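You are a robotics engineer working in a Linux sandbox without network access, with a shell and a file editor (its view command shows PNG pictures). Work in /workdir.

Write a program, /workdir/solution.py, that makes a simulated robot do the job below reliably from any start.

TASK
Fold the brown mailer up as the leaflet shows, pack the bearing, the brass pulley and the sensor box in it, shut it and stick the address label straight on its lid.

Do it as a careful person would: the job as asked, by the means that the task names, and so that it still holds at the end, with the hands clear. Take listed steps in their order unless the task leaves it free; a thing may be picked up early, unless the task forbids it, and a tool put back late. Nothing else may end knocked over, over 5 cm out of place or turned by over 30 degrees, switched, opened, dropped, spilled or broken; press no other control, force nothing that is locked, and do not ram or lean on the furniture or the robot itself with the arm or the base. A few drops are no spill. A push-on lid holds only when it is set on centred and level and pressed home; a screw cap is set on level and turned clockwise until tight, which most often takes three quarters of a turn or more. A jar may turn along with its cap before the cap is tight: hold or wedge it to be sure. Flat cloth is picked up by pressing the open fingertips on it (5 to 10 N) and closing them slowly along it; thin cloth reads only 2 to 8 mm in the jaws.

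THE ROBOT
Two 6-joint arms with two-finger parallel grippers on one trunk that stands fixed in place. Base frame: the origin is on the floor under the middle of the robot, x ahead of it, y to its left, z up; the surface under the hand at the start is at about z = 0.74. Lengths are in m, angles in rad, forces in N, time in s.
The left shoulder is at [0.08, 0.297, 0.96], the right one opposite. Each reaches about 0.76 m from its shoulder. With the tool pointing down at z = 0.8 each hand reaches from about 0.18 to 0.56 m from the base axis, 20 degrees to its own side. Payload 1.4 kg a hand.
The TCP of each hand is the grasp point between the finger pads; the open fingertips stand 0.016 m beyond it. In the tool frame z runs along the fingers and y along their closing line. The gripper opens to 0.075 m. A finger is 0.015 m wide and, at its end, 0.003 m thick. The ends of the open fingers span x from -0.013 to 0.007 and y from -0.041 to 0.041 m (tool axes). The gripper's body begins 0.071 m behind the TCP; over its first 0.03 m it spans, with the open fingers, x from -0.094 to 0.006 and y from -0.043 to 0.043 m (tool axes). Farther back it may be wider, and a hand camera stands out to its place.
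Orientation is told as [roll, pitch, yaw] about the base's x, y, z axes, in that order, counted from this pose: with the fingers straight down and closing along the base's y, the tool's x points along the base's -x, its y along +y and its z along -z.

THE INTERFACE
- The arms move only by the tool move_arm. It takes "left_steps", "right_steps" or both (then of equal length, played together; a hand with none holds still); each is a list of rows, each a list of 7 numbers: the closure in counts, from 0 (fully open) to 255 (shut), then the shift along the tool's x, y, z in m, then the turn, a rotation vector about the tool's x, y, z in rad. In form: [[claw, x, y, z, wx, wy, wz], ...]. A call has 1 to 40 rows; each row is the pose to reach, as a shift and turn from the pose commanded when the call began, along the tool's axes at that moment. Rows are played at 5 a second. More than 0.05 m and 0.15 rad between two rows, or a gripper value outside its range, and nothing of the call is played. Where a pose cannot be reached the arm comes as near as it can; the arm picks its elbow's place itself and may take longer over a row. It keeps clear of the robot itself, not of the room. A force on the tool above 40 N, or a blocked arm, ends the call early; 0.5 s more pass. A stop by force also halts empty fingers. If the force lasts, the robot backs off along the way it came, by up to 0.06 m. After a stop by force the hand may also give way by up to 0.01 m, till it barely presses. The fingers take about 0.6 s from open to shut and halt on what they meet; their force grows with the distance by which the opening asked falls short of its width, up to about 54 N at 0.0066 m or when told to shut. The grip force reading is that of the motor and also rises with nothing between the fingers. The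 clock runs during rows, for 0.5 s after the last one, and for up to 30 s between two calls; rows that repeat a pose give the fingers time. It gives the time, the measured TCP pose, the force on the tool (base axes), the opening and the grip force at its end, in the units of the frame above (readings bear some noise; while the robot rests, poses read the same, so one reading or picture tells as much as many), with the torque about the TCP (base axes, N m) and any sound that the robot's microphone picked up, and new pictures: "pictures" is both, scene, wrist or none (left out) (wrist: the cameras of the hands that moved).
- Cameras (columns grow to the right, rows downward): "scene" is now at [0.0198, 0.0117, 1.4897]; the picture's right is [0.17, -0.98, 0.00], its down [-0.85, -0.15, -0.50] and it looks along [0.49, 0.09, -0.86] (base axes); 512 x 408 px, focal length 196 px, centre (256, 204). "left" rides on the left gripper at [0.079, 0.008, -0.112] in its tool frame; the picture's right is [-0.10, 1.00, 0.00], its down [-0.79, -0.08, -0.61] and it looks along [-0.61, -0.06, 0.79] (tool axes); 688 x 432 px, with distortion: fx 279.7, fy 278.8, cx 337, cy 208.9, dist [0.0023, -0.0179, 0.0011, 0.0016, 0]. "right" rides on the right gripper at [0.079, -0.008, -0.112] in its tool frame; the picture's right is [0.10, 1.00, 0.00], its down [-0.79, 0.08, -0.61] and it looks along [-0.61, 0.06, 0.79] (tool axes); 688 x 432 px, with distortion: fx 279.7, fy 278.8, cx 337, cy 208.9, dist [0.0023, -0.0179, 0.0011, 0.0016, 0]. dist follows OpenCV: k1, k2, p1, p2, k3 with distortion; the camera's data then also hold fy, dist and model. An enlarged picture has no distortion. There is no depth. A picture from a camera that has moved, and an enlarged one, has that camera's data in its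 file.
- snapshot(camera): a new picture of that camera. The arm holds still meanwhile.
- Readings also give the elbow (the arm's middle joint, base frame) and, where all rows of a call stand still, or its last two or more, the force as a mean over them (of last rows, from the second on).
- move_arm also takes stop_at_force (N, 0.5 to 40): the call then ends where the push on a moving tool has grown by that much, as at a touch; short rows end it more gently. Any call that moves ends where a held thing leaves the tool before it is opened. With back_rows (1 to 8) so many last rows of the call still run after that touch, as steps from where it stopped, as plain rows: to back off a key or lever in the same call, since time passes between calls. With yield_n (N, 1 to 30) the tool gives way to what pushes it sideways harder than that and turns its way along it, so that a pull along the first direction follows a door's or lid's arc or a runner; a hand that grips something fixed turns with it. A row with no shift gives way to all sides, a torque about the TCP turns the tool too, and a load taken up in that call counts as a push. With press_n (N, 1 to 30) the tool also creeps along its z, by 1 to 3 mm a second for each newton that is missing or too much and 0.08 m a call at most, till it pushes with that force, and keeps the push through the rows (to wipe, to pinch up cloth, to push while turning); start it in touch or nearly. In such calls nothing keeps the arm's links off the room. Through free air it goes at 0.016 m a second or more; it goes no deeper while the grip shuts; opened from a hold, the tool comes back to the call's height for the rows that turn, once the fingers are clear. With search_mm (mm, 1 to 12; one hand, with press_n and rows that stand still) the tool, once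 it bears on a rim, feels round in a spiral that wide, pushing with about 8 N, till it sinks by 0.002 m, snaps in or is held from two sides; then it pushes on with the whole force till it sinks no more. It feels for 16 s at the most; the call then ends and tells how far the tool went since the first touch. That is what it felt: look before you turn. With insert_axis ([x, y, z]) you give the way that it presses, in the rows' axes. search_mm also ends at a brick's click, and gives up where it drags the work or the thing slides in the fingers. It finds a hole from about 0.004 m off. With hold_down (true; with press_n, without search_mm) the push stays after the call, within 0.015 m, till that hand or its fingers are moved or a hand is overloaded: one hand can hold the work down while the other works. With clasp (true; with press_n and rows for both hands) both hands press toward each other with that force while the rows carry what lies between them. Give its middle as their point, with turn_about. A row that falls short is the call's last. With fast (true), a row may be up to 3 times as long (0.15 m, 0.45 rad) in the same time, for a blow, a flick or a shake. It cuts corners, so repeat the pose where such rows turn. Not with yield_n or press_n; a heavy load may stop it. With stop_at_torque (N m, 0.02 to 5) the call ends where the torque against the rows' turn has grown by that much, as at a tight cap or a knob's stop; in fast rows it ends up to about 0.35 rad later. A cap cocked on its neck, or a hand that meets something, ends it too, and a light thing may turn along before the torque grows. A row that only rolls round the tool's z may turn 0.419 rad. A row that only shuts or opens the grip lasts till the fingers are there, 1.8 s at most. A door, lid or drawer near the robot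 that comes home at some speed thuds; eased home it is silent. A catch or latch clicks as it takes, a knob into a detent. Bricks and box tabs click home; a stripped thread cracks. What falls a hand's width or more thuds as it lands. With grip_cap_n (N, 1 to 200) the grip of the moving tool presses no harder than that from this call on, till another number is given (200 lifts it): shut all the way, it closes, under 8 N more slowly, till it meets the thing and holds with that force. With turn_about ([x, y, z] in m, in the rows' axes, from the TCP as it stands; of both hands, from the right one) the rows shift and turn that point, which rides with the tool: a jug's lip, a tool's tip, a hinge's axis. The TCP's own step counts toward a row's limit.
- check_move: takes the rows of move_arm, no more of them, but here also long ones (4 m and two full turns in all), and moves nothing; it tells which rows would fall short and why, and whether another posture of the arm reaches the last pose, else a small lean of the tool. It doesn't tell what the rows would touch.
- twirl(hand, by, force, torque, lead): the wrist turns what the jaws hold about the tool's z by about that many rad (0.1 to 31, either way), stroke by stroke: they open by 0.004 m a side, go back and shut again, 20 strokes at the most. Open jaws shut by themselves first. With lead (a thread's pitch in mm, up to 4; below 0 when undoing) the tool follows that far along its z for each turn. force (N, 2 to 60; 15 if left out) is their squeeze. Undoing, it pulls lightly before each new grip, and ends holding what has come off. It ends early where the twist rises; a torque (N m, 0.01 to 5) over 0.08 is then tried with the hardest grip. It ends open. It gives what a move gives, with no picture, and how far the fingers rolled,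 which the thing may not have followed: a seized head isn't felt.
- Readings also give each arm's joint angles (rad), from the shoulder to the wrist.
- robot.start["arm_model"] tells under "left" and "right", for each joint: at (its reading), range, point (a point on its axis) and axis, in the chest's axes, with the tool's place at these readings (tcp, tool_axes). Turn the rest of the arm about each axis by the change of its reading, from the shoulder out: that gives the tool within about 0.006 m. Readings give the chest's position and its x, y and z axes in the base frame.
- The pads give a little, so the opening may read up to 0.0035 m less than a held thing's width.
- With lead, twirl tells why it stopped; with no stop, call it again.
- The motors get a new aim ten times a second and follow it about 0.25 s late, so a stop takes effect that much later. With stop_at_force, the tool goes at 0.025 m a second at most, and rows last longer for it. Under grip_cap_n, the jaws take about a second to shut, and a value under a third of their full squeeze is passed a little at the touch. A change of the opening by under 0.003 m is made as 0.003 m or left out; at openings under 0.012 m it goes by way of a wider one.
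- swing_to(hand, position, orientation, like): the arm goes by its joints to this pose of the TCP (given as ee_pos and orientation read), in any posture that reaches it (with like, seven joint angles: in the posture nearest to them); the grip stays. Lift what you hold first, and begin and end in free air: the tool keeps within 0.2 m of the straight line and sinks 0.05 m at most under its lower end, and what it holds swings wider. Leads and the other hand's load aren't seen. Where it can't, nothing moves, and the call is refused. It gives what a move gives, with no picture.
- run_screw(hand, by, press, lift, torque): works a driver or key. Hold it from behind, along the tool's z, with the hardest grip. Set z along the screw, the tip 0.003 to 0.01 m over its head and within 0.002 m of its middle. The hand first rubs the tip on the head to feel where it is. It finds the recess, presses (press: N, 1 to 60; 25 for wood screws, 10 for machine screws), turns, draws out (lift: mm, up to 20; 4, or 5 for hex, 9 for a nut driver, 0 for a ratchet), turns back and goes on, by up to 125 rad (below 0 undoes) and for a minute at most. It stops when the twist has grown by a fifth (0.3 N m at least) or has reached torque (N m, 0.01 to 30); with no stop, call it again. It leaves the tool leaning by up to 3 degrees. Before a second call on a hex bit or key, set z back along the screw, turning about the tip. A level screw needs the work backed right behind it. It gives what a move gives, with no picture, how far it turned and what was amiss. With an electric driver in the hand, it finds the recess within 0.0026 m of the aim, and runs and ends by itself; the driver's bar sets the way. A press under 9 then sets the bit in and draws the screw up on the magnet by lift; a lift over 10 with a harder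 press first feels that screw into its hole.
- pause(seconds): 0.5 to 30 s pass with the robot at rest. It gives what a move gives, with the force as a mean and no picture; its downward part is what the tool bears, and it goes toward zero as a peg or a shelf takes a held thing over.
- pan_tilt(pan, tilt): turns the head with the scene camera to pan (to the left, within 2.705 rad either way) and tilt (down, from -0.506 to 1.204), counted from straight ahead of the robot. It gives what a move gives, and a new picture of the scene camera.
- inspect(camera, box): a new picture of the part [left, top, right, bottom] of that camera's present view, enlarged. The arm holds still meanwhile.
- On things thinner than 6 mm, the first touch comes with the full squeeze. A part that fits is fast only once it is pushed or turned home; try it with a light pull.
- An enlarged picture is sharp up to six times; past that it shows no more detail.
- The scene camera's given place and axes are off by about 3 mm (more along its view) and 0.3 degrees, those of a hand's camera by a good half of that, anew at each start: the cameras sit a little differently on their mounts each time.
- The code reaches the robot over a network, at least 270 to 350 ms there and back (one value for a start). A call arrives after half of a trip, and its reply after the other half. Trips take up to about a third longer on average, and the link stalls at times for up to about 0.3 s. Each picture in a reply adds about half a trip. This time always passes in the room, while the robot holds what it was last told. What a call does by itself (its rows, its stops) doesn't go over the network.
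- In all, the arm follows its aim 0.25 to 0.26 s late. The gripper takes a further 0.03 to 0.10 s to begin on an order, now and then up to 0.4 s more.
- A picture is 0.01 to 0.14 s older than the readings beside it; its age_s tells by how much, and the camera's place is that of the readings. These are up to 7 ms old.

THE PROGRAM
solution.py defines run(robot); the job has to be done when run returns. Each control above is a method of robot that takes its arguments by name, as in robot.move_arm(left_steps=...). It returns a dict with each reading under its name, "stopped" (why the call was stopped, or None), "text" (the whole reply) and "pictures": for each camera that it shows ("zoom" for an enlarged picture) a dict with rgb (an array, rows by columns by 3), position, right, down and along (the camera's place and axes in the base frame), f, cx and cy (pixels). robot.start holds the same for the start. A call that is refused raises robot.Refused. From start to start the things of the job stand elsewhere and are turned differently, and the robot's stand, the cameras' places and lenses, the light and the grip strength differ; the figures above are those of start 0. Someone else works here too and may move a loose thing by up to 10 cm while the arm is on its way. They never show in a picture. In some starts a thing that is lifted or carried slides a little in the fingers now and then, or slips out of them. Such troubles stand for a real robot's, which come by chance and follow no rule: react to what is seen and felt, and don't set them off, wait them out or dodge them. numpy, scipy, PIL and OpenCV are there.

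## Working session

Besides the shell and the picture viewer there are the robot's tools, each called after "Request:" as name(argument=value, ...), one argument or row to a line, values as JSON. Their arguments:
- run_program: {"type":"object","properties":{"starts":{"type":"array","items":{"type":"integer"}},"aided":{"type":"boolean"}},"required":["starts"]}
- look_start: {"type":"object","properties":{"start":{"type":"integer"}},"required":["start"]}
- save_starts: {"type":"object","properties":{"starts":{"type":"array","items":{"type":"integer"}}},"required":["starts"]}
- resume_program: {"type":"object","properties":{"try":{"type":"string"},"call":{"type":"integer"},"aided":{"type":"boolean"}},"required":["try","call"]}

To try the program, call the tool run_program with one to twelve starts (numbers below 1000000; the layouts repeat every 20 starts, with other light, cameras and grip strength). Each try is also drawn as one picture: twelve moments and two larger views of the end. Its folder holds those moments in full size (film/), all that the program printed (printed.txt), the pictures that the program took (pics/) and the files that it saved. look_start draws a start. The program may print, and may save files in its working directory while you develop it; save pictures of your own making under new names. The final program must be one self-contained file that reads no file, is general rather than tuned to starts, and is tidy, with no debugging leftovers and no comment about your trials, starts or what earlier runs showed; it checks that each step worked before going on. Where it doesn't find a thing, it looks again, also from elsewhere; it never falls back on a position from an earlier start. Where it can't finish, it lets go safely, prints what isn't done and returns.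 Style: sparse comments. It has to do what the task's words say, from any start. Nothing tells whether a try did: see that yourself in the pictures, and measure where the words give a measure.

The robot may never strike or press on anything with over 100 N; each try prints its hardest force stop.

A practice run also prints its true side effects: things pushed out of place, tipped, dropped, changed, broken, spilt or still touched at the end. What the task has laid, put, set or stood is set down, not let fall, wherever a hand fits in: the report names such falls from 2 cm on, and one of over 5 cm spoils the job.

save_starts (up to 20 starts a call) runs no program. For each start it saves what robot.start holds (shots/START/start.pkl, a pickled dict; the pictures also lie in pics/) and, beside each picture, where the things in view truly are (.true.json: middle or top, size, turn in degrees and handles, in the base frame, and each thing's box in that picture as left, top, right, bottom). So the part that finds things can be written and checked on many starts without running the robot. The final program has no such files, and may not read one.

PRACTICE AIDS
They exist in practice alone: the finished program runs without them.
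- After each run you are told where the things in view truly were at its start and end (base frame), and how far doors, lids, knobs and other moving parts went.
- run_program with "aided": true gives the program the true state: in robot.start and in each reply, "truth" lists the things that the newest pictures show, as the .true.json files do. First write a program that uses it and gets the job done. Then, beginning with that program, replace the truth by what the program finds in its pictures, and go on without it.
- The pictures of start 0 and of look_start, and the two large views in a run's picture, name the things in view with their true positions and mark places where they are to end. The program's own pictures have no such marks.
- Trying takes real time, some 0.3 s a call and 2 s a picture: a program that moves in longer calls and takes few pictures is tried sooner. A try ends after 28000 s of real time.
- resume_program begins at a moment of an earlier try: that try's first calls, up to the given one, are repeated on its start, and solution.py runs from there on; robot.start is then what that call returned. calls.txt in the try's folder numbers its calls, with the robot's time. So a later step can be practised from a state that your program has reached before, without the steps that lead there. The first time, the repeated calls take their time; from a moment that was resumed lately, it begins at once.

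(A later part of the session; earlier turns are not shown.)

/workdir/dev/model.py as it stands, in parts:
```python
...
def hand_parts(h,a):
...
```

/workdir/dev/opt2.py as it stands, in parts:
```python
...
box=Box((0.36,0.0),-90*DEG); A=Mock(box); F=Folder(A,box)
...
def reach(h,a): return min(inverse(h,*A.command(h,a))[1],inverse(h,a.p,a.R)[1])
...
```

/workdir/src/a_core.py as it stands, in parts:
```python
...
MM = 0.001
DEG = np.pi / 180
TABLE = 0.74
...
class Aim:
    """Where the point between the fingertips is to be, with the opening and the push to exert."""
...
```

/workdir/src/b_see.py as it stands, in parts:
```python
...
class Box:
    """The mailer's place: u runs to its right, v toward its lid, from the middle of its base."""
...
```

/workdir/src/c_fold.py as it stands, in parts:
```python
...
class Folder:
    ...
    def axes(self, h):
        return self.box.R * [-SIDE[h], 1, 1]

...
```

```bash
cd /workdir && ls start0/pics runs | head -80; cat lg wz; cat dev/chk.py; cat dev/opt2.py; cat dev/model.py; cat /tmp/s.py
```

```text
runs:
002_start1
003_start0
004_start0
005_start0
006_start0
007_start0
008_start0
009_start0
010_start14
011_start14
012_start14
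013_start0
013_start13
013_start14
014_start1
014_start15
014_start21
015_start14
015_start17
015_start19
016_start4
016_start6
017_start4
018_start1
019_start4
020_start4
021_start1
021_start15
022_start1
023_start1
024_start1
025_start1
026_start1
027_start1
028_start1
029_start1
030_start1
031_start1
032_start1
033_start1
034_start1
035_start1
036_start1
037_start1
038_start1
039_start1
040_start1

start0/pics:
000_left.json
000_left.png
000_right.json
000_right.png
000_scene.json
000_scene.png
#!/usr/bin/env python3
import sys,glob,re
for f in sorted(glob.glob('/workdir/runs/%s*/log.txt'%sys.argv[1])):
    print('##',f.split('/')[-2]); print(re.sub(' +',' ',re.sub(r' [a-z]+=-?0(?![.\d])','',open(f).read())),end='')
#!/usr/bin/env python3
import sys,glob,os
from PIL import Image
kind=sys.argv[2]
fs=[f for f in sorted(glob.glob('/workdir/runs/%s*/pics/*zoom.png'%sys.argv[1])) if kind=='a' or (Image.open(f).width>600)==(kind=='w')]
if len(sys.argv)>5: fs=eval('fs[%s]'%sys.argv[5])
os.system('python3 /workdir/dev/mont.py %s %s %s'%(sys.argv[3],sys.argv[4],' '.join(fs)))
import sys
for f in ('src/a_core.py','src/b_see.py','src/c_fold.py','dev/model.py'): exec(open('/workdir/'+f).read())
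x,y,yaw=map(float,sys.argv[2:5]) if len(sys.argv)>2 else (0.371,-0.027,-99)
box=Box((x,y),yaw*DEG); A=Mock(box); F=Folder(A,box); F.w='right'; F.o='left'
F.note=lambda t,*a,**k:print(t)
F.touched=lambda h:None
exec(open('/workdir/src/e6.py').read().split('\n',1)[1]) 
exec(sys.argv[1])
print(A.rows_n/5)
import sys,itertools
for f in ('src/a_core.py','src/b_see.py','src/c_fold.py','dev/model.py'): exec(open('/workdir/'+f).read())
box=Box((0.36,0.0),-90*DEG); A=Mock(box); F=Folder(A,box)
def clear(a,b,ang={}):
    pa,pb=hand_parts('right',a),hand_parts('left',b); m=(9,)
    for k,V in pa.items():
        P=hull_points(V,0.015)
        for k2,V2 in pb.items():
            if np.linalg.norm(V.mean(0)-V2.mean(0))<0.24: m=min(m,(sdist(V2,P),k,k2))
    return m
def boxclear(h,a,ang,skip=()):
    pan=panels(box,ang); m=(9,)
    for k,V in hand_parts(h,a).items():
        if k in('fore','link'): continue
        if k[:2]!='f0': m=min(m,(V[:,2].min()-TABLE,k,'table'))
        for pn,P in pan.items():
            if pn not in skip and P[:,2].max()>TABLE+0.003: m=min(m,(sdist(V,P),k,pn))
    return m
def reach(h,a): return min(inverse(h,*A.command(h,a))[1],inverse(h,a.p,a.R)[1])
def fmt(m): return '%d %s/%s'%(m[0]*1000,*m[1:]) if len(m)>1 else '-'
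exec(sys.argv[1])
"""Offline clearance checker."""
from scipy.spatial import ConvexHull
def _box(x,y,h): return [(a,b,c) for a in x for b in y for c in h]
def _cyl(c,axis,r,l0,l1,n=10):
    axis=unit(axis); e=unit(np.cross(axis,[0.3,0.5,0.8])); f=np.cross(axis,e)
    return np.array([np.array(c)+axis*l+r*(e*np.cos(t)+f*np.sin(t)) for l in (l0,l1) for t in np.linspace(0,2*np.pi,n,endpoint=False)])
def hand_parts(h,a):
    g=a.gap*500; parts={}
    for s in (-1,1):
        L=[((-4,6),2.5,0),((-27,6),6.5,26),((-63,8),20,60),((-94,9),25,69),((-94,9),25,76)]
        for k in range(4):
            parts['f%d%+d'%(k,s)]=sum([_box(x,(s*g,s*(g+t)),(hh,)) for x,t,hh in L[k:k+2]],[])
    parts['body']=_box((-94,6),(-43,43),(76,98))
    parts['motor']=_cyl((-44,0,0),(0,0,1),29,98,210)
    parts['cam']=_box((68,97),(-14,14),(114,142))
    parts['stalk']=_box((-20,70),(-4,4),(120,130))
    out={k:a.p+(np.array(v,float)*[1,1,-1]*MM)@a.R.T for k,v in parts.items()}
    q=inverse(h,a.p,a.R)[0]; _,_,P,ax=forward(h,q)
    out['j5']=_cyl(P[4],ax[4],0.033,-0.04,0.085)
    out['link']=_cyl(P[3],P[4]-P[3],0.04,-0.03,0.09)
    out['fore']=_cyl(P[2],P[3]-P[2],0.045,0,0.25)
    return out
def hull_points(V,step=0.006):
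    H=ConvexHull(V); out=[V]
    for s in H.simplices:
        for i in range(3):
            a,b=V[s[i]],V[s[(i+1)%3]]; n=int(np.linalg.norm(b-a)/step)
            if n: out.append(a+(b-a)*np.linspace(0,1,n+2)[1:-1,None])
    return np.vstack(out)
def sdist(V,P):
    E=ConvexHull(V).equations
    return (P@E[:,:3].T+E[:,3]).max(1).min()
def fill(poly,step=3.0):
    poly=np.array(poly,np.float32); lo,hi=poly.min(0),poly.max(0)
    G=[(x,y) for x in np.arange(lo[0],hi[0],step*1.5) for y in np.arange(lo[1],hi[1],step*1.5) if cv2.pointPolygonTest(poly,(float(x),float(y)),False)>=0]
    for a,b in zip(poly,np.roll(poly,-1,0)):
        G+=[a+(b-a)*t for t in np.linspace(0,1,int(np.linalg.norm(b-a)/step)+2)]
    return np.c_[np.array(G),np.full(len(G),1.3)]
def _m(p,su,sv): return [(u*su,v*sv) for u,v in p]
_ear=[(85,55.2),(129.5,55.2),(133.3,59.5),(133.3,87.5),(107.5,102),(85,103.5)]
_wing=[(77,107.5),(80.5,107.5),(92.8,112.9),(100.8,119.5),(110.5,131.5),(122,150.9),(122,183),(77,199)]
def _rect(u0,u1,v0,v1): return [(u0,v0),(u1,v0),(u1,v1),(u0,v1)]
PAN={'front':(None,(0,-51.5),(-1,0),_rect(-86,86,-105.7,-51.5)),'back':(None,(0,51.5),(1,0),_rect(-86,86,51.5,104.5)),
     'lid':('back',(0,104.5),(1,0),_rect(-78,78,104.5,204.5)),'flap':('lid',(0,204.5),(1,0),[(-73,204.5),(73,204.5),(73,235),(58,252),(-58,252),(-73,235)])}
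for n,s in (('r',1),('l',-1)):
    PAN[n+'fe']=('front',(85*s,0),(0,-s),_m(_ear,s,-1)); PAN[n+'be']=('back',(85*s,0),(0,-s),_m(_ear,s,1))
    PAN[n+'wing']=('lid',(77*s,0),(0,-s),_m(_wing,s,1))
    PAN[n+'out']=(None,(88.3*s,0),(0,-s),_m(_rect(88.3,141.5,-53.5,53.5),s,1))
    PAN[n+'top']=(n+'out',(141.5*s,0),(0,-s),_m(_rect(141.5,148,-50,50),s,1))
    PAN[n+'in']=(n+'top',(148*s,0),(0,-s),_m(_rect(148,200.5,-48,48),s,1))
PTS={k:fill(v[3]) for k,v in PAN.items()}
def panels(box,ang):
    out={}
    for k in PAN:
        P=PTS[k]; j=k
        while j:
            par,c,ax,_=PAN[j]; c=np.array([*c,1.3])
            P=(P-c)@rot(np.array([*ax,0])*ang.get(j,0)*DEG).T+c; j=par
        out[k]=box.centre+P@box.R.T*MM
    return out
class Mock(Arms):
    def __init__(self,box):
        self.box=box; self.aim={h:PARK[h] for h in HANDS}; self.ang={}; self.skip=(); self.log=[]; self.rows_n=0
        self.offset={h:np.zeros(6) for h in HANDS}; self.trim={h:np.zeros(6) for h in HANDS}; self.sent={h:self.command(h,PARK[h]) for h in HANDS}
        self.every=2
    def pose(self,h): return self.aim[h].p,self.aim[h].R
    def gap(self,h): return self.aim[h].gap
    def settle(self,*a,**k): pass
    def go(self,ways,step=0.035,turn=0.135,pictures='none',**o):
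        rows=self.plan(ways,step,turn); n=max(map(len,rows.values())); self.rows_n+=n+4.5
        pan=panels(self.box,self.ang); res={}
        def rec(key,val,what):
            if val<res.get(key,(9e9,))[0]: res[key]=(val,what)
        for i in range(n):
            for h,r in rows.items():
                a,q,Q=r[min(i,len(r)-1)]; self.aim[h]=a; self.sent[h]=(q,Q)
                rec(h[0]+' reach',min(inverse(h,q,Q)[1],inverse(h,a.p,a.R)[1])*100,'')
            if i%self.every and i!=n-1: continue
            parts={h:hand_parts(h,self.aim[h]) for h in HANDS}
            for h in rows:
                allp=np.vstack(list(parts[h].values())); low=allp[allp[:,2]<0.87]
                if len(low): rec(h[0]+' x',low[:,0].min()*1000,'')
                for k,V in parts[h].items():
                    if k[:2]!='f0': rec(h[0]+' z',(V[:,2].min()-TABLE)*1000,k)
                    if k in('fore','link'): continue
                    for pn,P in pan.items():
                        if pn in self.skip or P[:,2].max()<TABLE+0.003: continue
                        rec(h[0]+' box',sdist(V,P)*1000,'%s/%s@%d'%(k,pn,i))
            if np.linalg.norm(self.aim['left'].p-self.aim['right'].p)<0.35:
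                for k,V in parts['left'].items():
                    P=hull_points(V,0.012)
                    for k2,V2 in parts['right'].items():
                        if np.linalg.norm(V.mean(0)-V2.mean(0))<0.22: rec('hands',sdist(V2,P)*1000,'%s/%s@%d'%(k,k2,i))
        self.log.append('  %2d rows: '%n+' | '.join('%s %d %s'%(k,v[0],v[1]) for k,v in sorted(res.items()) if not(k.endswith(' z') and v[0]>15) and not(k.endswith(' x') and v[0]>200) and not (k.endswith('box') and v[0]>25) and not (k.endswith('reach') and v[0]>50)))
        print(self.log[-1]); return True
PARK = {h: Aim([0.25, 0.5 * SIDE[h], 0.99], DOWN, OPEN) for h in HANDS}
def on_ear(F,h,phi,alpha,gamma,flip=1,r=18,tt=33):
    M=F.axes(h)
    t=np.array([0,-np.cos(phi*DEG),np.sin(phi*DEG)]); n=np.array([0,np.sin(phi*DEG),np.cos(phi*DEG)])
    w=np.cos(alpha*DEG)*X+np.sin(alpha*DEG)*n
    up=np.cos(gamma*DEG)*w+np.sin(gamma*DEG)*t
    x=-flip*(np.cos(gamma*DEG)*t-np.sin(gamma*DEG)*w)
    p=np.array([85,-51.5,1.3])+tt*t+r*w
    R=np.column_stack([M@x,np.cross(M@x,M@up),-M@up])
    return Aim(F.box.centre+M@p*MM,R,0.003)
def feas(phi,flip=1,als=range(-30,81,10),gs=range(-30,71,10),m=0.12):
    res=[]
    for al in als:
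        for g in gs:
            a=on_ear(F,"right",phi,al,g,flip); r=reach("right",a)
            if r<m: continue
            P=hand_parts("right",a); z=min(V[:,2].min() for k,V in P.items() if k[:2]!="f0")-TABLE
            allp=np.vstack(list(P.values())); x=allp[allp[:,2]<0.87][:,0].min()
            if z>0.008 and x>0.19: res.append((al,g,r))
    return " ".join("%d:[%d..%d]%.2f"%(al,min(g for a,g,r in res if a==al),max(g for a,g,r in res if a==al),max(r for a,g,r in res if a==al)) for al in sorted({a for a,g,r in res}))
```

View /workdir/start0/pics/000_scene.png

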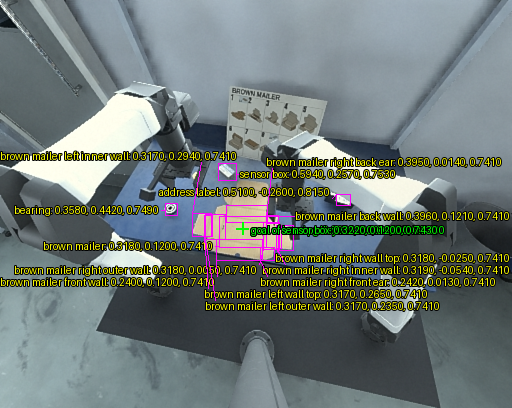

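```bash
cd /workdir && ./lg 037; ./lg 040; ./wz 037 s 4 0.6; ls runs/037_start1 runs/037_start1/pics; diff runs/037_start1/solution.py solution.py
```

```text
## 037_start1
resumed cal mismatch 0.0004 10.5 10.5
 6 [20] edge: r [ 92 -67 14] err [-7 3 2] gap 70 l [ 46 -28 4] err [ 4 0 -2] gap 0
 7 [22] pried: r [ 77 -67 43] err [-6 2 2] gap 70 l [ 46 -28 4] err [ 4 0 -2] gap 0
 rfe=48 | [0.371, -0.027, 0.741] yaw -99.0 tilt 0
 11 [29] under ear: r [ 67 -87 17] err [ 0 4 -2] gap 50 l [ 46 -28 4] err [ 4 0 -2] gap 0
 rfe=48 | [0.371, -0.027, 0.741] yaw -99.0 tilt 0
 13 [33] lifted: r [ 74 -49 39] err [ 3 2 -8] gap 50 l [ 47 -27 4] err [ 5 1 -2] gap 0
 rfe=52 fw=42 low=1.3 lbe=1.0 | [0.375, -0.025, 0.742] yaw -97.0 tilt 1
 17 [45] front 121: r [ 55 -25 22] err [ 3 -20 -5] gap 31 l [ 5 29 3] err [ 2 -1 -2] gap 0
 rfe=27 fw=87 low=1.0 lbe=1.0 | [0.376, -0.025, 0.741] yaw -97.0 tilt 0
 19 [47] front 127: r [ 57 -24 19] err [ 5 -20 -8] gap 31 l [ 5 29 3] err [ 2 -1 -2] gap 0
 rfe=27 fw=87 low=1.0 lbe=1.0 | [0.376, -0.025, 0.741] yaw -97.0 tilt 0
 21 [49] front 136: r [ 60 -24 15] err [ 8 -19 -12] gap 31 l [ 5 29 3] err [ 2 -1 -2] gap 0
 rfe=27 fw=87 low=1.0 lbe=1.0 | [0.376, -0.025, 0.741] yaw -97.0 tilt 0
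 24 [53] released: r [ 53 -43 93] err [ 0 -1 -2] gap 36 l [ 4 30 3] err [ 1 0 -2] gap 0
 rfe=27 fw=49 low=1.0 lbe=1.0 | [0.376, -0.025, 0.741] yaw -97.0 tilt 0
== after front call 26 real 154
 relook fw=49 low=1.0 lbe=1.0 rfe=27 | [0.376, -0.025, 0.741] yaw -97.0 tilt 0
 30 [68] edge: r [ 88 169 9] err [ 1 -2 0] gap 70 l [ 56 144 3] err [ 1 -6 -3] gap 0
 31 [70] pried: r [ 71 168 39] err [ 3 -3 -1] gap 70 l [ 56 144 3] err [ 1 -6 -3] gap 0
 llw=0.8 rlw=53 lbe=1.0 low=0.9 | [0.376, -0.026, 0.742] yaw -96.0 tilt 0
 34 [78] wing pinched: r [ 97 165 11] err [ 5 0 -2] gap 3 l [ 56 144 3] err [ 1 -6 -3] gap 0
 rlw=47 llw=0.8 lbe=1.0 low=0.9 | [0.376, -0.026, 0.742] yaw -96.0 tilt 0
 37 [88] wall 80: r [101 69 105] err [5 4 2] gap 3 l [44 -5 2] err [ 4 -5 -3] gap 0
 rlw=35 low=0.8 bw=72 fw=49 lbe=1.0 lid=4.4 llw=0.8 | [0.377, -0.025, 0.741] yaw -96.0 tilt 0
 40 [98] moved: r [ 95 126 79] err [3 0 1] gap 3 l [135 -7 1] err [ 3 -2 -4] gap 0
 lwt=1.1 rlw=46 low=0.4 lbe=0.9 lid=3.5 bw=37 | [0.378, -0.021, 0.742] yaw -97.0 tilt 1
 42 [104] wall 138: r [ 94 -22 79] err [-4 1 5] gap 3 l [134 -7 1] err [ 2 -2 -3] gap 0
 lwt=1.2 rlw=-28 lbe=-3.5 llw=0.8 rfe=27 rbe=-3.3 | [0.375, -0.021, 0.742] yaw -99.0 tilt 0
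 44 [109] released: r [130 41 138] err [-2 3 0] gap 30 l [134 -7 1] err [ 2 -2 -3] gap 0
 lwt=1.2 rlw=3.3 lbe=-1.0 rbe=-1.1 llw=0.7 | [0.375, -0.021, 0.742] yaw -99.0 tilt 0
== after back call 46 real 321
## 040_start1
resumed cal mismatch 0.0004 10.5 10.5
 6 [20] edge: r [ 92 -66 13] err [-6 3 1] gap 70 l [ 46 -29 3] err [ 4 -1 -2] gap 0
 7 [22] pried: r [ 78 -67 43] err [-5 2 2] gap 70 l [ 46 -29 3] err [ 4 -1 -3] gap 0
 rfe=47 | [0.371, -0.027, 0.741] yaw -99.0 tilt 0
 11 [31] ear pinched: r [ 98 -88 14] err [ 2 -1 0] gap 3 l [ 46 -29 3] err [ 4 -1 -2] gap 0
 rfe=50 fw=0.3 | [0.371, -0.027, 0.741] yaw -99.0 tilt 0
 13 [34] lifted: r [ 98 -73 33] err [ 2 -7 -4] gap 6 l [ 46 -30 4] err [ 4 -2 -2] gap 0
 rfe=52 low=0.7 fw=28 lbe=0.5 | [0.369, -0.027, 0.742] yaw -100.0 tilt 0
== after lift call 15 real 85
 relook rfe=27 low=0.7 fw=12 lbe=0.5 | [0.368, -0.027, 0.741] yaw -101.0 tilt 0
!! stopped in row 7 (left hand): the force on the tool passed its limit at 40 N (the readings are from after the stop); the commanded pose is now the measured one []
 18 [46] front 34: r [ 56 -69 31] err [0 0 0] gap 48 l [-1 25 10] err [0 0 0] gap 0
 rfe=27 fw=12 row=0.4 low=0.4 lbe=0.5 rbe=0.4 | [0.374, -0.029, 0.741] yaw -98.0 tilt 0
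 20 [48] front 155: r [61 39 37] err [ 8 40 8] gap 30 l [ 2 27 8] err [ 3 2 -2] gap 0
 row=0.4 rbe=0.4 fw=12 rfe=27 low=0.4 lbe=0.5 | [0.374, -0.029, 0.741] yaw -98.0 tilt 0
 22 [51] released: r [ 53 -38 101] err [1 4 2] gap 37 l [ 2 27 8] err [ 3 2 -2] gap 0
 fw=12 rfe=27 low=0.4 lbe=0.5 row=0.4 rbe=0.4 | [0.374, -0.029, 0.741] yaw -98.0 tilt 0
== after front call 24 real 120
runs/037_start1:
calls.txt
film
film.png
log.txt
pics
printed.txt
solution.py
state_back_111.4.pkl
state_front_55.3.pkl

runs/037_start1/pics:
005_left.json
005_left.png
005_right.json
005_right.png
011_scene.json
011_scene.png
012_zoom.json
012_zoom.png
016_zoom.json
016_zoom.png
018_zoom.json
018_zoom.png
024_zoom.json
024_zoom.png
027_zoom.json
027_zoom.png
029_zoom.json
029_zoom.png
033_zoom.json
033_zoom.png
036_zoom.json
036_zoom.png
043_zoom.json
043_zoom.png
047_zoom.json
047_zoom.png
051_zoom.json
051_zoom.png
056_zoom.json
056_zoom.png
059_zoom.json
059_zoom.png
061_zoom.json
061_zoom.png
066_scene.json
066_scene.png
483,484c483,484
<     def slanted(self, h, at, up, edge, gap, push, lower=False):
<         """The aim for jaws that slant along `up` and lie flat on a panel which hinges along `edge`."""
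---
>     def slanted(self, h, at, up, edge, push=(0, 0, 0)):
>         """The aim for shut jaws that slant along `up` and lie flat on a panel which hinges along `edge`."""
488,490c488
<         lever = R[:, 1] * SIDE[h] * gap * MM / 2 * lower
<         p = self.box.centre + M @ at * MM + Z * self.rise[h]
<         return Aim(p - lever, R, gap * MM, M @ push, np.cross(lever, M @ push))
---
>         return Aim(self.box.centre + M @ at * MM + Z * self.rise[h], R, 0, M @ push)
492,493c490,498
<     def under_ear(self, h, wall, out=0.0, push=(0, 0), z=0.0):
<         """The aim for a finger pushed in under a front ear, with the front wall at this angle."""
---
>     def pinch(self, h, grip, wide, force):
>         """Comes from the side to a panel that has been turned up a little, and shuts the jaws on it."""
>         side, under = self.axes(h) @ X, grip.R[:, 1] * SIDE[h]
>         way = [grip.but(side * u * MM + Z * z * MM - under * 0.008, gap=wide * MM + 0.016)
>                for u, z in ((36, 30), (36, 8), (34, 0), (22, 0), (10, 0))]
>         self.arms.go({h: way + [grip.but(gap=wide * MM)] + [grip] * 5}, grip_cap_n=force)
> 
>     def on_ear(self, h, wall, push=0.0):
>         """The aim for jaws that hold a front ear, with the front wall at this angle."""
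496,497c501,503
<         p = np.array([86 + out, -51.5, 1.8 + z]) + 40 * t
<         return self.slanted(h, p, (0.66 - 0.1 * s, 0.24 - 0.1 * s, 0.72), -t, 50, push[1] * n - push[0] * X, True)
---
>         up = unit([0.64 - 0.12 * s, 0.2, 0.75])
>         w = unit(up - (up @ t) * t)
>         return self.slanted(h, (85, -51.5, 1.3) + 36 * t + 17 * w, up, -t, push * (n - 0.5 * X))
500c506
<         """Turns up an ear, lifts the front wall by it, then gets behind the wall and bends it over."""
---
>         """Turns up an ear and lifts the front wall by it."""
505,509c511,513
<         way = [self.under_ear(h, 0, 60, z=z) for z in (30, 12, 7, 3.5, 0)]
<         way += [self.under_ear(h, 0, out, (f, -2.5)) for out, f in ((50, 1), (35, 2), (20, 3), (10, 3.5), (3, 4), (0, 5), (0, 5))]
<         A.go({h: way})
<         self.note('under ear', h, o, look=(85, -70))
<         way = [self.under_ear(h, t, 0, (4.5, min(5, t / 2))) for t in (1, 4, *span(9, 64, 8))]
---
>         self.pinch(h, self.on_ear(h, 0), 24, 9)
>         self.note('ear pinched', h, o, look=(85, -70))
>         way = [self.on_ear(h, t, min(4, t / 3)) for t in span(6, 48, 7)]
512,513c516,517
<         A.go({h: [self.under_ear(h, 52, 0, (2, 1)), self.under_ear(h, 38, 3), self.under_ear(h, 28, 10), self.under_ear(h, 25, 55)]})
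<         self.front_over(h)
---
>         free = self.on_ear(h, 20).but(gap=0.024)
>         A.go({h: [self.on_ear(h, 34, 1), self.on_ear(h, 20), free, free, free.but(-free.R[:, 2] * 0.04)]}, grip_cap_n=200)
522,523c526,527
<             v, z = (-51.5, 1.3) + 54 * radial - 16 * axis - 1.3 * polar(min(0, 90 - t))
<             f = force * polar(min(12, 90 - t))
---
>             v, z = (-51.5, 1.3) + 54 * radial - 12 * axis - 1.3 * polar(min(0, 90 - t))
>             f = force * polar(min(12, 106 - t))
531,532c535,536
<         start = self.aim(h, (52, -116, 5), pose, 70, finger=-Y)
<         A.go({h: [self.aim(h, (130, -85, 65), (45, 28, 4), 70), start.but(Z * 0.045), start.but(Z * 0.012), start],
---
>         start = self.aim(h, (52, -116, 4), pose, 70, finger=-Y)
>         A.go({h: [self.aim(h, (110, -85, 80), (45, 28, 4), 70), start.but(Z * 0.055), start.but(Z * 0.012), start],
534c538
<         way = [behind(20, 1), behind(24, 3)] + [behind(t, 4.5) for t in span(30, 150, 11)]
---
>         way = [behind(15, 1), behind(20, 3)] + [behind(t, np.interp(t, (45, 90), (4.5, 6.5))) for t in span(26, 150, 10)]
536c540
<         for force in (7, 10, 13):
---
>         for force in (9, 12, 15):
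545c549
<     def on_wing(self, h, wall, push=0.0, gap=0, back=0.0):
---
>     def on_wing(self, h, wall, push=0.0):
549,550c553,554
<         p = np.array([77, *((51.5, 1.3) + 53 * polar(wall))]) + 58 * t + 30 * unit(up - (up @ t) * t) + (back - 8) * up
<         return self.slanted(h, p, up, t, gap, push * np.array([0, *polar(90 + wall)]))
---
>         p = np.array([77, *((51.5, 1.3) + 53 * polar(wall))]) + 58 * t + 30 * unit(up - (up @ t) * t) - 8 * up
>         return self.slanted(h, p, up, t, push * np.array([0, *polar(90 + wall)]))
558,562c562
<         grip = self.on_wing(h, 0)
<         side = self.axes(h) @ X
<         wide = self.on_wing(h, 0, gap=32)
<         A.go({h: [wide.but(side * 0.036 + Z * 0.03), wide.but(side * 0.032), wide.but(side * 0.012), wide.but(gap=0.024)] + [grip] * 4},
<              grip_cap_n=self.pinch)
---
>         self.pinch(h, self.on_wing(h, 0), 28, 14)
575c575,576
<         A.go({h: way + [self.on_wing(h, 82, gap=30)] * 2 + [self.on_wing(h, 82, gap=30, back=50)]})
---
>         free = way[-1].but(gap=0.03)
>         A.go({h: way + [free, free, free.but(-free.R[:, 2] * 0.05)]}, grip_cap_n=200)
785d785
< Folder.pinch = 14
832c832
<     staged(robot, make, [('cal', cal), ('front', lambda F: F.front_wall(F.w)), ('back', back)])
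---
>     staged(robot, make, [('cal', cal), ('lift', lambda F: F.front_wall(F.w)), ('front', lambda F: (relook(F), F.front_over(F.w)))])
```

View /tmp/m.png

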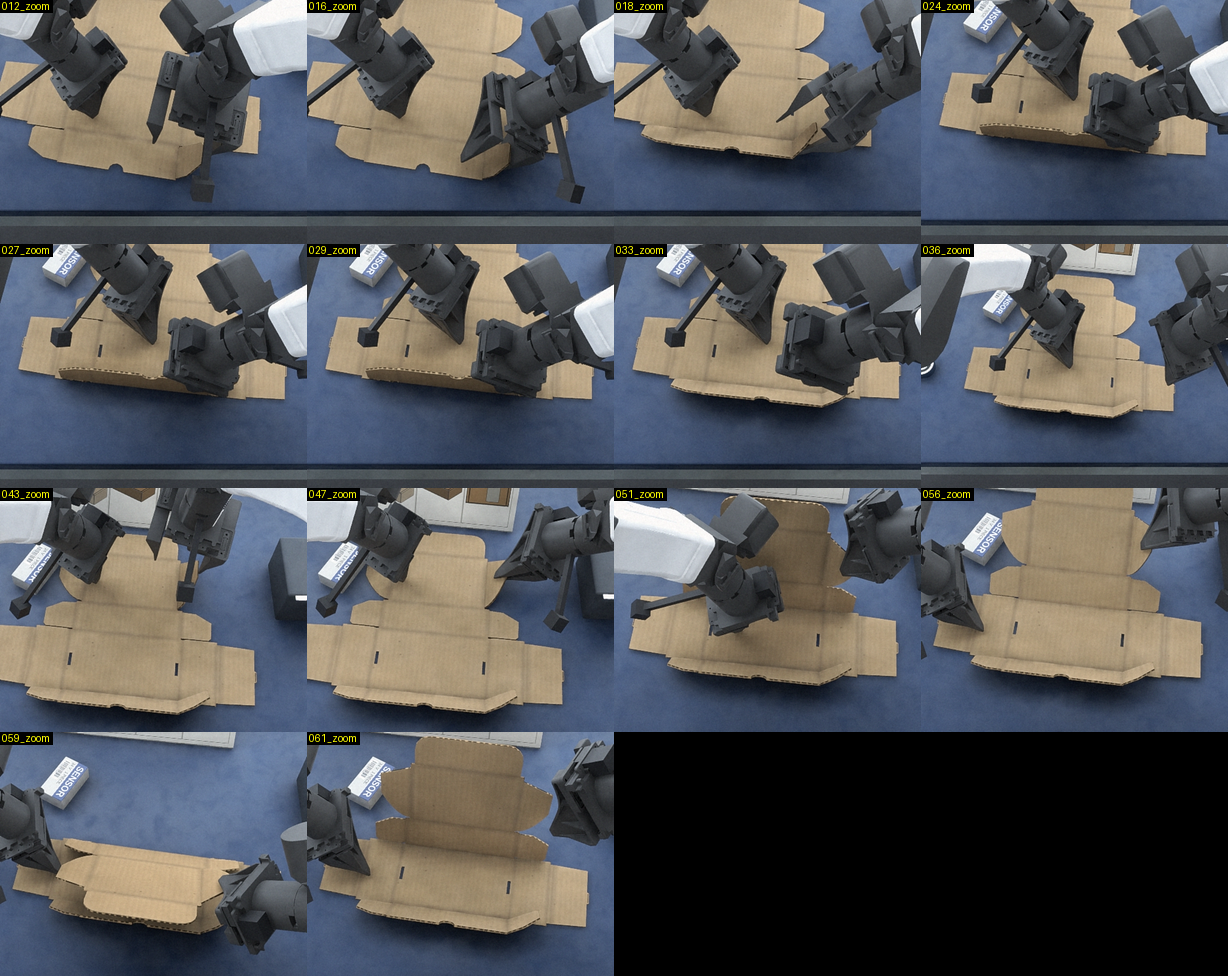

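```bash
cd /workdir && cat > /tmp/s2.py <<'E'
def on_wall(F,h,phi,gamma,u=40,r=22):
    M=F.axes(h)
    t=np.array([0,-np.cos(phi*DEG),np.sin(phi*DEG)])
    up=np.cos(gamma*DEG)*t+np.sin(gamma*DEG)*X
    x=np.cos(gamma*DEG)*X-np.sin(gamma*DEG)*t
    p=np.array([u,-51.5,1.3])+r*t
    R=np.column_stack([M@x,np.cross(M@x,M@up),-M@up])
    return Aim(F.box.centre+M@p*MM,R,0.003)
for x0,y0 in ((0.36,0),(0.39,0),(0.36,0.08),(0.36,-0.05)):
    F.box=Box((x0,y0),-90*DEG); print(x0,y0)
    for phi in (50,70,90,110,130,140,150):
        o=''
        for g in (0,10,20,30,40,50):
            a=on_wall(F,'right',phi,g); P=hand_parts('right',a)
            z=min((V[:,2].min()-TABLE,k) for k,V in P.items() if k[:2]!='f0')
            allp=np.vstack(list(P.values())); x=allp[allp[:,2]<0.87][:,0].min()
            o+=' | %d: %.2f z%d%s x%d'%(g,reach('right',a),z[0]*1000,z[1][:2],x*1000)
        print(phi,o)
E
python3 dev/opt2.py 'exec(open("/tmp/s2.py").read())'
```

```text
0.36 0
50  | 0: 0.84 z32f1 x152 | 10: 0.64 z31f1 x150 | 20: 0.46 z30f1 x137 | 30: 0.32 z27f1 x135 | 40: 0.22 z25f1 x142 | 50: 0.02 z8ca x153
70  | 0: 1.02 z43f1 x227 | 10: 0.83 z42f1 x221 | 20: 0.67 z40f1 x218 | 30: 0.52 z37f1 x221 | 40: 0.41 z34f1 x219 | 50: 0.33 z16ca x214
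90  | 0: 0.82 z49f1 x265 | 10: 1.01 z47f1 x265 | 20: 0.97 z45f1 x265 | 30: 0.83 z42f1 x265 | 40: 0.71 z39f1 x265 | 50: 0.60 z22ca x265
110  | 0: 0.41 z43f1 x301 | 10: 0.58 z42f1 x300 | 20: 0.76 z40f1 x299 | 30: 0.92 z37f1 x297 | 40: 0.78 z34f1 x294 | 50: 0.63 z16ca x290
130  | 0: -0.18 z32f1 x319 | 10: 0.04 z31f1 x318 | 20: 0.23 z30f1 x318 | 30: 0.41 z27f1 x317 | 40: 0.60 z25f1 x317 | 50: 0.49 z8ca x311
140  | 0: -0.49 z26f1 x322 | 10: -0.44 z25f1 x321 | 20: -0.11 z23f1 x321 | 30: 0.10 z21f1 x320 | 40: 0.30 z17bo x319 | 50: 0.43 z4ca x315
150  | 0: -0.62 z13bo x325 | 10: -0.58 z11bo x324 | 20: -0.53 z9bo x323 | 30: -0.30 z6bo x322 | 40: -0.04 z2bo x322 | 50: 0.20 z-2bo x319
0.39 0
50  | 0: 0.88 z32f1 x167 | 10: 0.68 z31f1 x167 | 20: 0.52 z30f1 x172 | 30: 0.39 z27f1 x174 | 40: 0.30 z25f1 x171 | 50: 0.15 z8ca x181
70  | 0: 1.09 z43f1 x257 | 10: 0.91 z42f1 x251 | 20: 0.75 z40f1 x248 | 30: 0.61 z37f1 x251 | 40: 0.51 z34f1 x249 | 50: 0.43 z16ca x244
90  | 0: 0.77 z49f1 x295 | 10: 0.96 z47f1 x295 | 20: 1.09 z45f1 x295 | 30: 0.95 z42f1 x295 | 40: 0.83 z39f1 x295 | 50: 0.73 z22ca x295
110  | 0: 0.31 z43f1 x331 | 10: 0.49 z42f1 x330 | 20: 0.66 z40f1 x329 | 30: 0.83 z37f1 x327 | 40: 0.77 z34f1 x324 | 50: 0.63 z16ca x320
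130  | 0: -0.39 z32f1 x349 | 10: -0.18 z31f1 x348 | 20: 0.07 z30f1 x348 | 30: 0.27 z27f1 x347 | 40: 0.46 z25f1 x347 | 50: 0.49 z8ca x341
140  | 0: -0.51 z26f1 x352 | 10: -0.46 z25f1 x351 | 20: -0.40 z23f1 x351 | 30: -0.11 z21f1 x350 | 40: 0.13 z17bo x349 | 50: 0.36 z4ca x345
150  | 0: -0.63 z13bo x355 | 10: -0.59 z11bo x354 | 20: -0.55 z9bo x353 | 30: -0.50 z6bo x352 | 40: -0.34 z2bo x352 | 50: -0.00 z-2bo x349
0.36 0.08
50  | 0: 0.87 z32f1 x151 | 10: 0.96 z31f1 x149 | 20: 0.80 z30f1 x149 | 30: 0.63 z27f1 x138 | 40: 0.50 z25f1 x144 | 50: 0.29 z8ca x155
70  | 0: 0.96 z43f1 x227 | 10: 1.18 z42f1 x221 | 20: 0.98 z40f1 x218 | 30: 0.81 z37f1 x221 | 40: 0.66 z34f1 x219 | 50: 0.55 z16ca x213
90  | 0: 0.60 z49f1 x265 | 10: 0.88 z47f1 x265 | 20: 1.12 z45f1 x265 | 30: 1.08 z42f1 x265 | 40: 0.92 z39f1 x265 | 50: 0.78 z22ca x265
110  | 0: 0.15 z43f1 x301 | 10: 0.40 z42f1 x300 | 20: 0.66 z40f1 x299 | 30: 0.93 z37f1 x297 | 40: 0.81 z34f1 x294 | 50: 0.69 z16ca x290
130  | 0: -0.33 z32f1 x319 | 10: -0.24 z31f1 x318 | 20: 0.10 z30f1 x318 | 30: 0.37 z27f1 x317 | 40: 0.59 z25f1 x317 | 50: 0.48 z8ca x311
140  | 0: -0.57 z26f1 x322 | 10: -0.38 z25f1 x321 | 20: -0.29 z23f1 x321 | 30: 0.03 z21f1 x320 | 40: 0.36 z17bo x319 | 50: 0.39 z4ca x315
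150  | 0: -0.80 z13bo x325 | 10: -0.62 z11bo x324 | 20: -0.45 z9bo x323 | 30: -0.35 z6bo x322 | 40: -0.01 z2bo x322 | 50: 0.31 z-2bo x319
0.36 -0.05
50  | 0: 0.62 z32f1 x137 | 10: 0.43 z31f1 x136 | 20: 0.27 z30f1 x142 | 30: 0.15 z27f1 x134 | 40: 0.07 z25f1 x140 | 50: -0.14 z8ca x150
70  | 0: 0.81 z43f1 x227 | 10: 0.65 z42f1 x221 | 20: 0.50 z40f1 x218 | 30: 0.38 z37f1 x221 | 40: 0.29 z34f1 x219 | 50: 0.23 z16ca x219
90  | 0: 0.91 z49f1 x265 | 10: 0.96 z47f1 x265 | 20: 0.83 z45f1 x265 | 30: 0.72 z42f1 x265 | 40: 0.62 z39f1 x265 | 50: 0.55 z22ca x265
110  | 0: 0.49 z43f1 x301 | 10: 0.63 z42f1 x300 | 20: 0.76 z40f1 x299 | 30: 0.89 z37f1 x297 | 40: 0.77 z34f1 x294 | 50: 0.61 z16ca x290
130  | 0: -0.01 z32f1 x319 | 10: 0.12 z31f1 x318 | 20: 0.25 z30f1 x318 | 30: 0.38 z27f1 x317 | 40: 0.50 z25f1 x317 | 50: 0.52 z8ca x311
140  | 0: -0.38 z26f1 x322 | 10: -0.19 z25f1 x321 | 20: -0.04 z23f1 x321 | 30: 0.09 z21f1 x320 | 40: 0.22 z17bo x319 | 50: 0.36 z4ca x315
150  | 0: -0.63 z13bo x325 | 10: -0.60 z11bo x324 | 20: -0.44 z9bo x323 | 30: -0.23 z6bo x322 | 40: -0.08 z2bo x322 | 50: 0.07 z-2bo x319
```

```bash
cd /workdir && python3 dev/opt2.py '
exec(open("/tmp/s.py").read())
for x0,y0 in ((0.36,0),(0.37,0.06)):
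  F.box=Box((x0,y0),-90*DEG); print(x0,y0)
  for phi in (0,20,40,60,75,90,105,120,135,150): print(phi,feas(phi,-1,als=range(0,121,15),gs=range(-40,81,10)))
'
```

```text
0.36 0
0 45:[-20..-10]0.74 60:[-30..-10]0.90 75:[-30..-10]0.99 90:[-40..0]0.96 105:[-30..-10]0.53 120:[-10..-10]0.23
20 45:[0..10]0.71 60:[-10..10]0.93 75:[-20..20]0.96 90:[-10..20]0.91 105:[0..20]0.66 120:[10..10]0.22
40 45:[20..40]0.78 60:[10..40]0.93 75:[0..40]0.91 90:[10..50]0.95 105:[20..40]0.68 120:[30..40]0.50
60 15:[50..80]0.33 30:[40..80]0.66 45:[30..70]0.89 60:[20..70]0.97 75:[20..70]0.99 90:[30..70]0.99 105:[40..70]0.93 120:[40..70]0.85
75 0:[50..60]0.23 15:[40..80]0.64 30:[40..80]0.82 45:[40..80]0.95 60:[30..80]0.97 75:[40..80]0.99 90:[50..80]0.92 105:[50..80]0.87 120:[60..80]0.83
90 0:[50..60]0.25 15:[50..80]0.60 30:[50..80]0.84 45:[50..80]0.84 60:[50..80]0.76 75:[60..80]0.68 90:[60..80]0.61 105:[70..80]0.57 120:[70..80]0.54
105 0:[50..70]0.28 15:[50..80]0.64 30:[60..80]0.61 45:[60..80]0.52 60:[70..80]0.42 75:[70..80]0.34 90:[80..80]0.27 105:[80..80]0.22 120:[80..80]0.19
120 0:[60..80]0.28 15:[70..80]0.40 30:[70..80]0.26 45:[80..80]0.15
135 0:[70..70]0.20
150 
0.37 0.06
0 45:[-20..-10]0.75 60:[-30..-10]1.00 75:[-30..-10]0.94 90:[-30..0]0.85 105:[-20..-10]0.36
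20 45:[0..10]0.79 60:[-10..20]0.99 75:[-20..20]1.04 90:[-10..20]0.80 105:[10..20]0.50 120:[20..20]0.17
40 30:[30..30]0.55 45:[20..40]0.79 60:[10..40]1.02 75:[0..40]1.02 90:[10..50]0.94 105:[30..40]0.52 120:[40..40]0.29
60 15:[50..70]0.33 30:[40..80]0.72 45:[30..80]0.95 60:[20..70]1.00 75:[30..70]1.06 90:[40..70]0.92 105:[50..70]0.79 120:[50..70]0.70
75 15:[40..70]0.40 30:[40..80]0.75 45:[40..80]0.91 60:[30..80]0.91 75:[40..80]0.90 90:[50..80]0.81 105:[60..80]0.74 120:[70..80]0.69
90 15:[50..80]0.37 30:[50..80]0.70 45:[50..80]0.74 60:[50..80]0.68 75:[60..80]0.58 90:[70..80]0.49 105:[70..80]0.42 120:[80..80]0.37
105 15:[50..80]0.42 30:[60..80]0.57 45:[60..80]0.44 60:[70..80]0.33 75:[80..80]0.21
120 15:[70..80]0.38 30:[70..80]0.18
135 0:[70..70]0.16
150 
```

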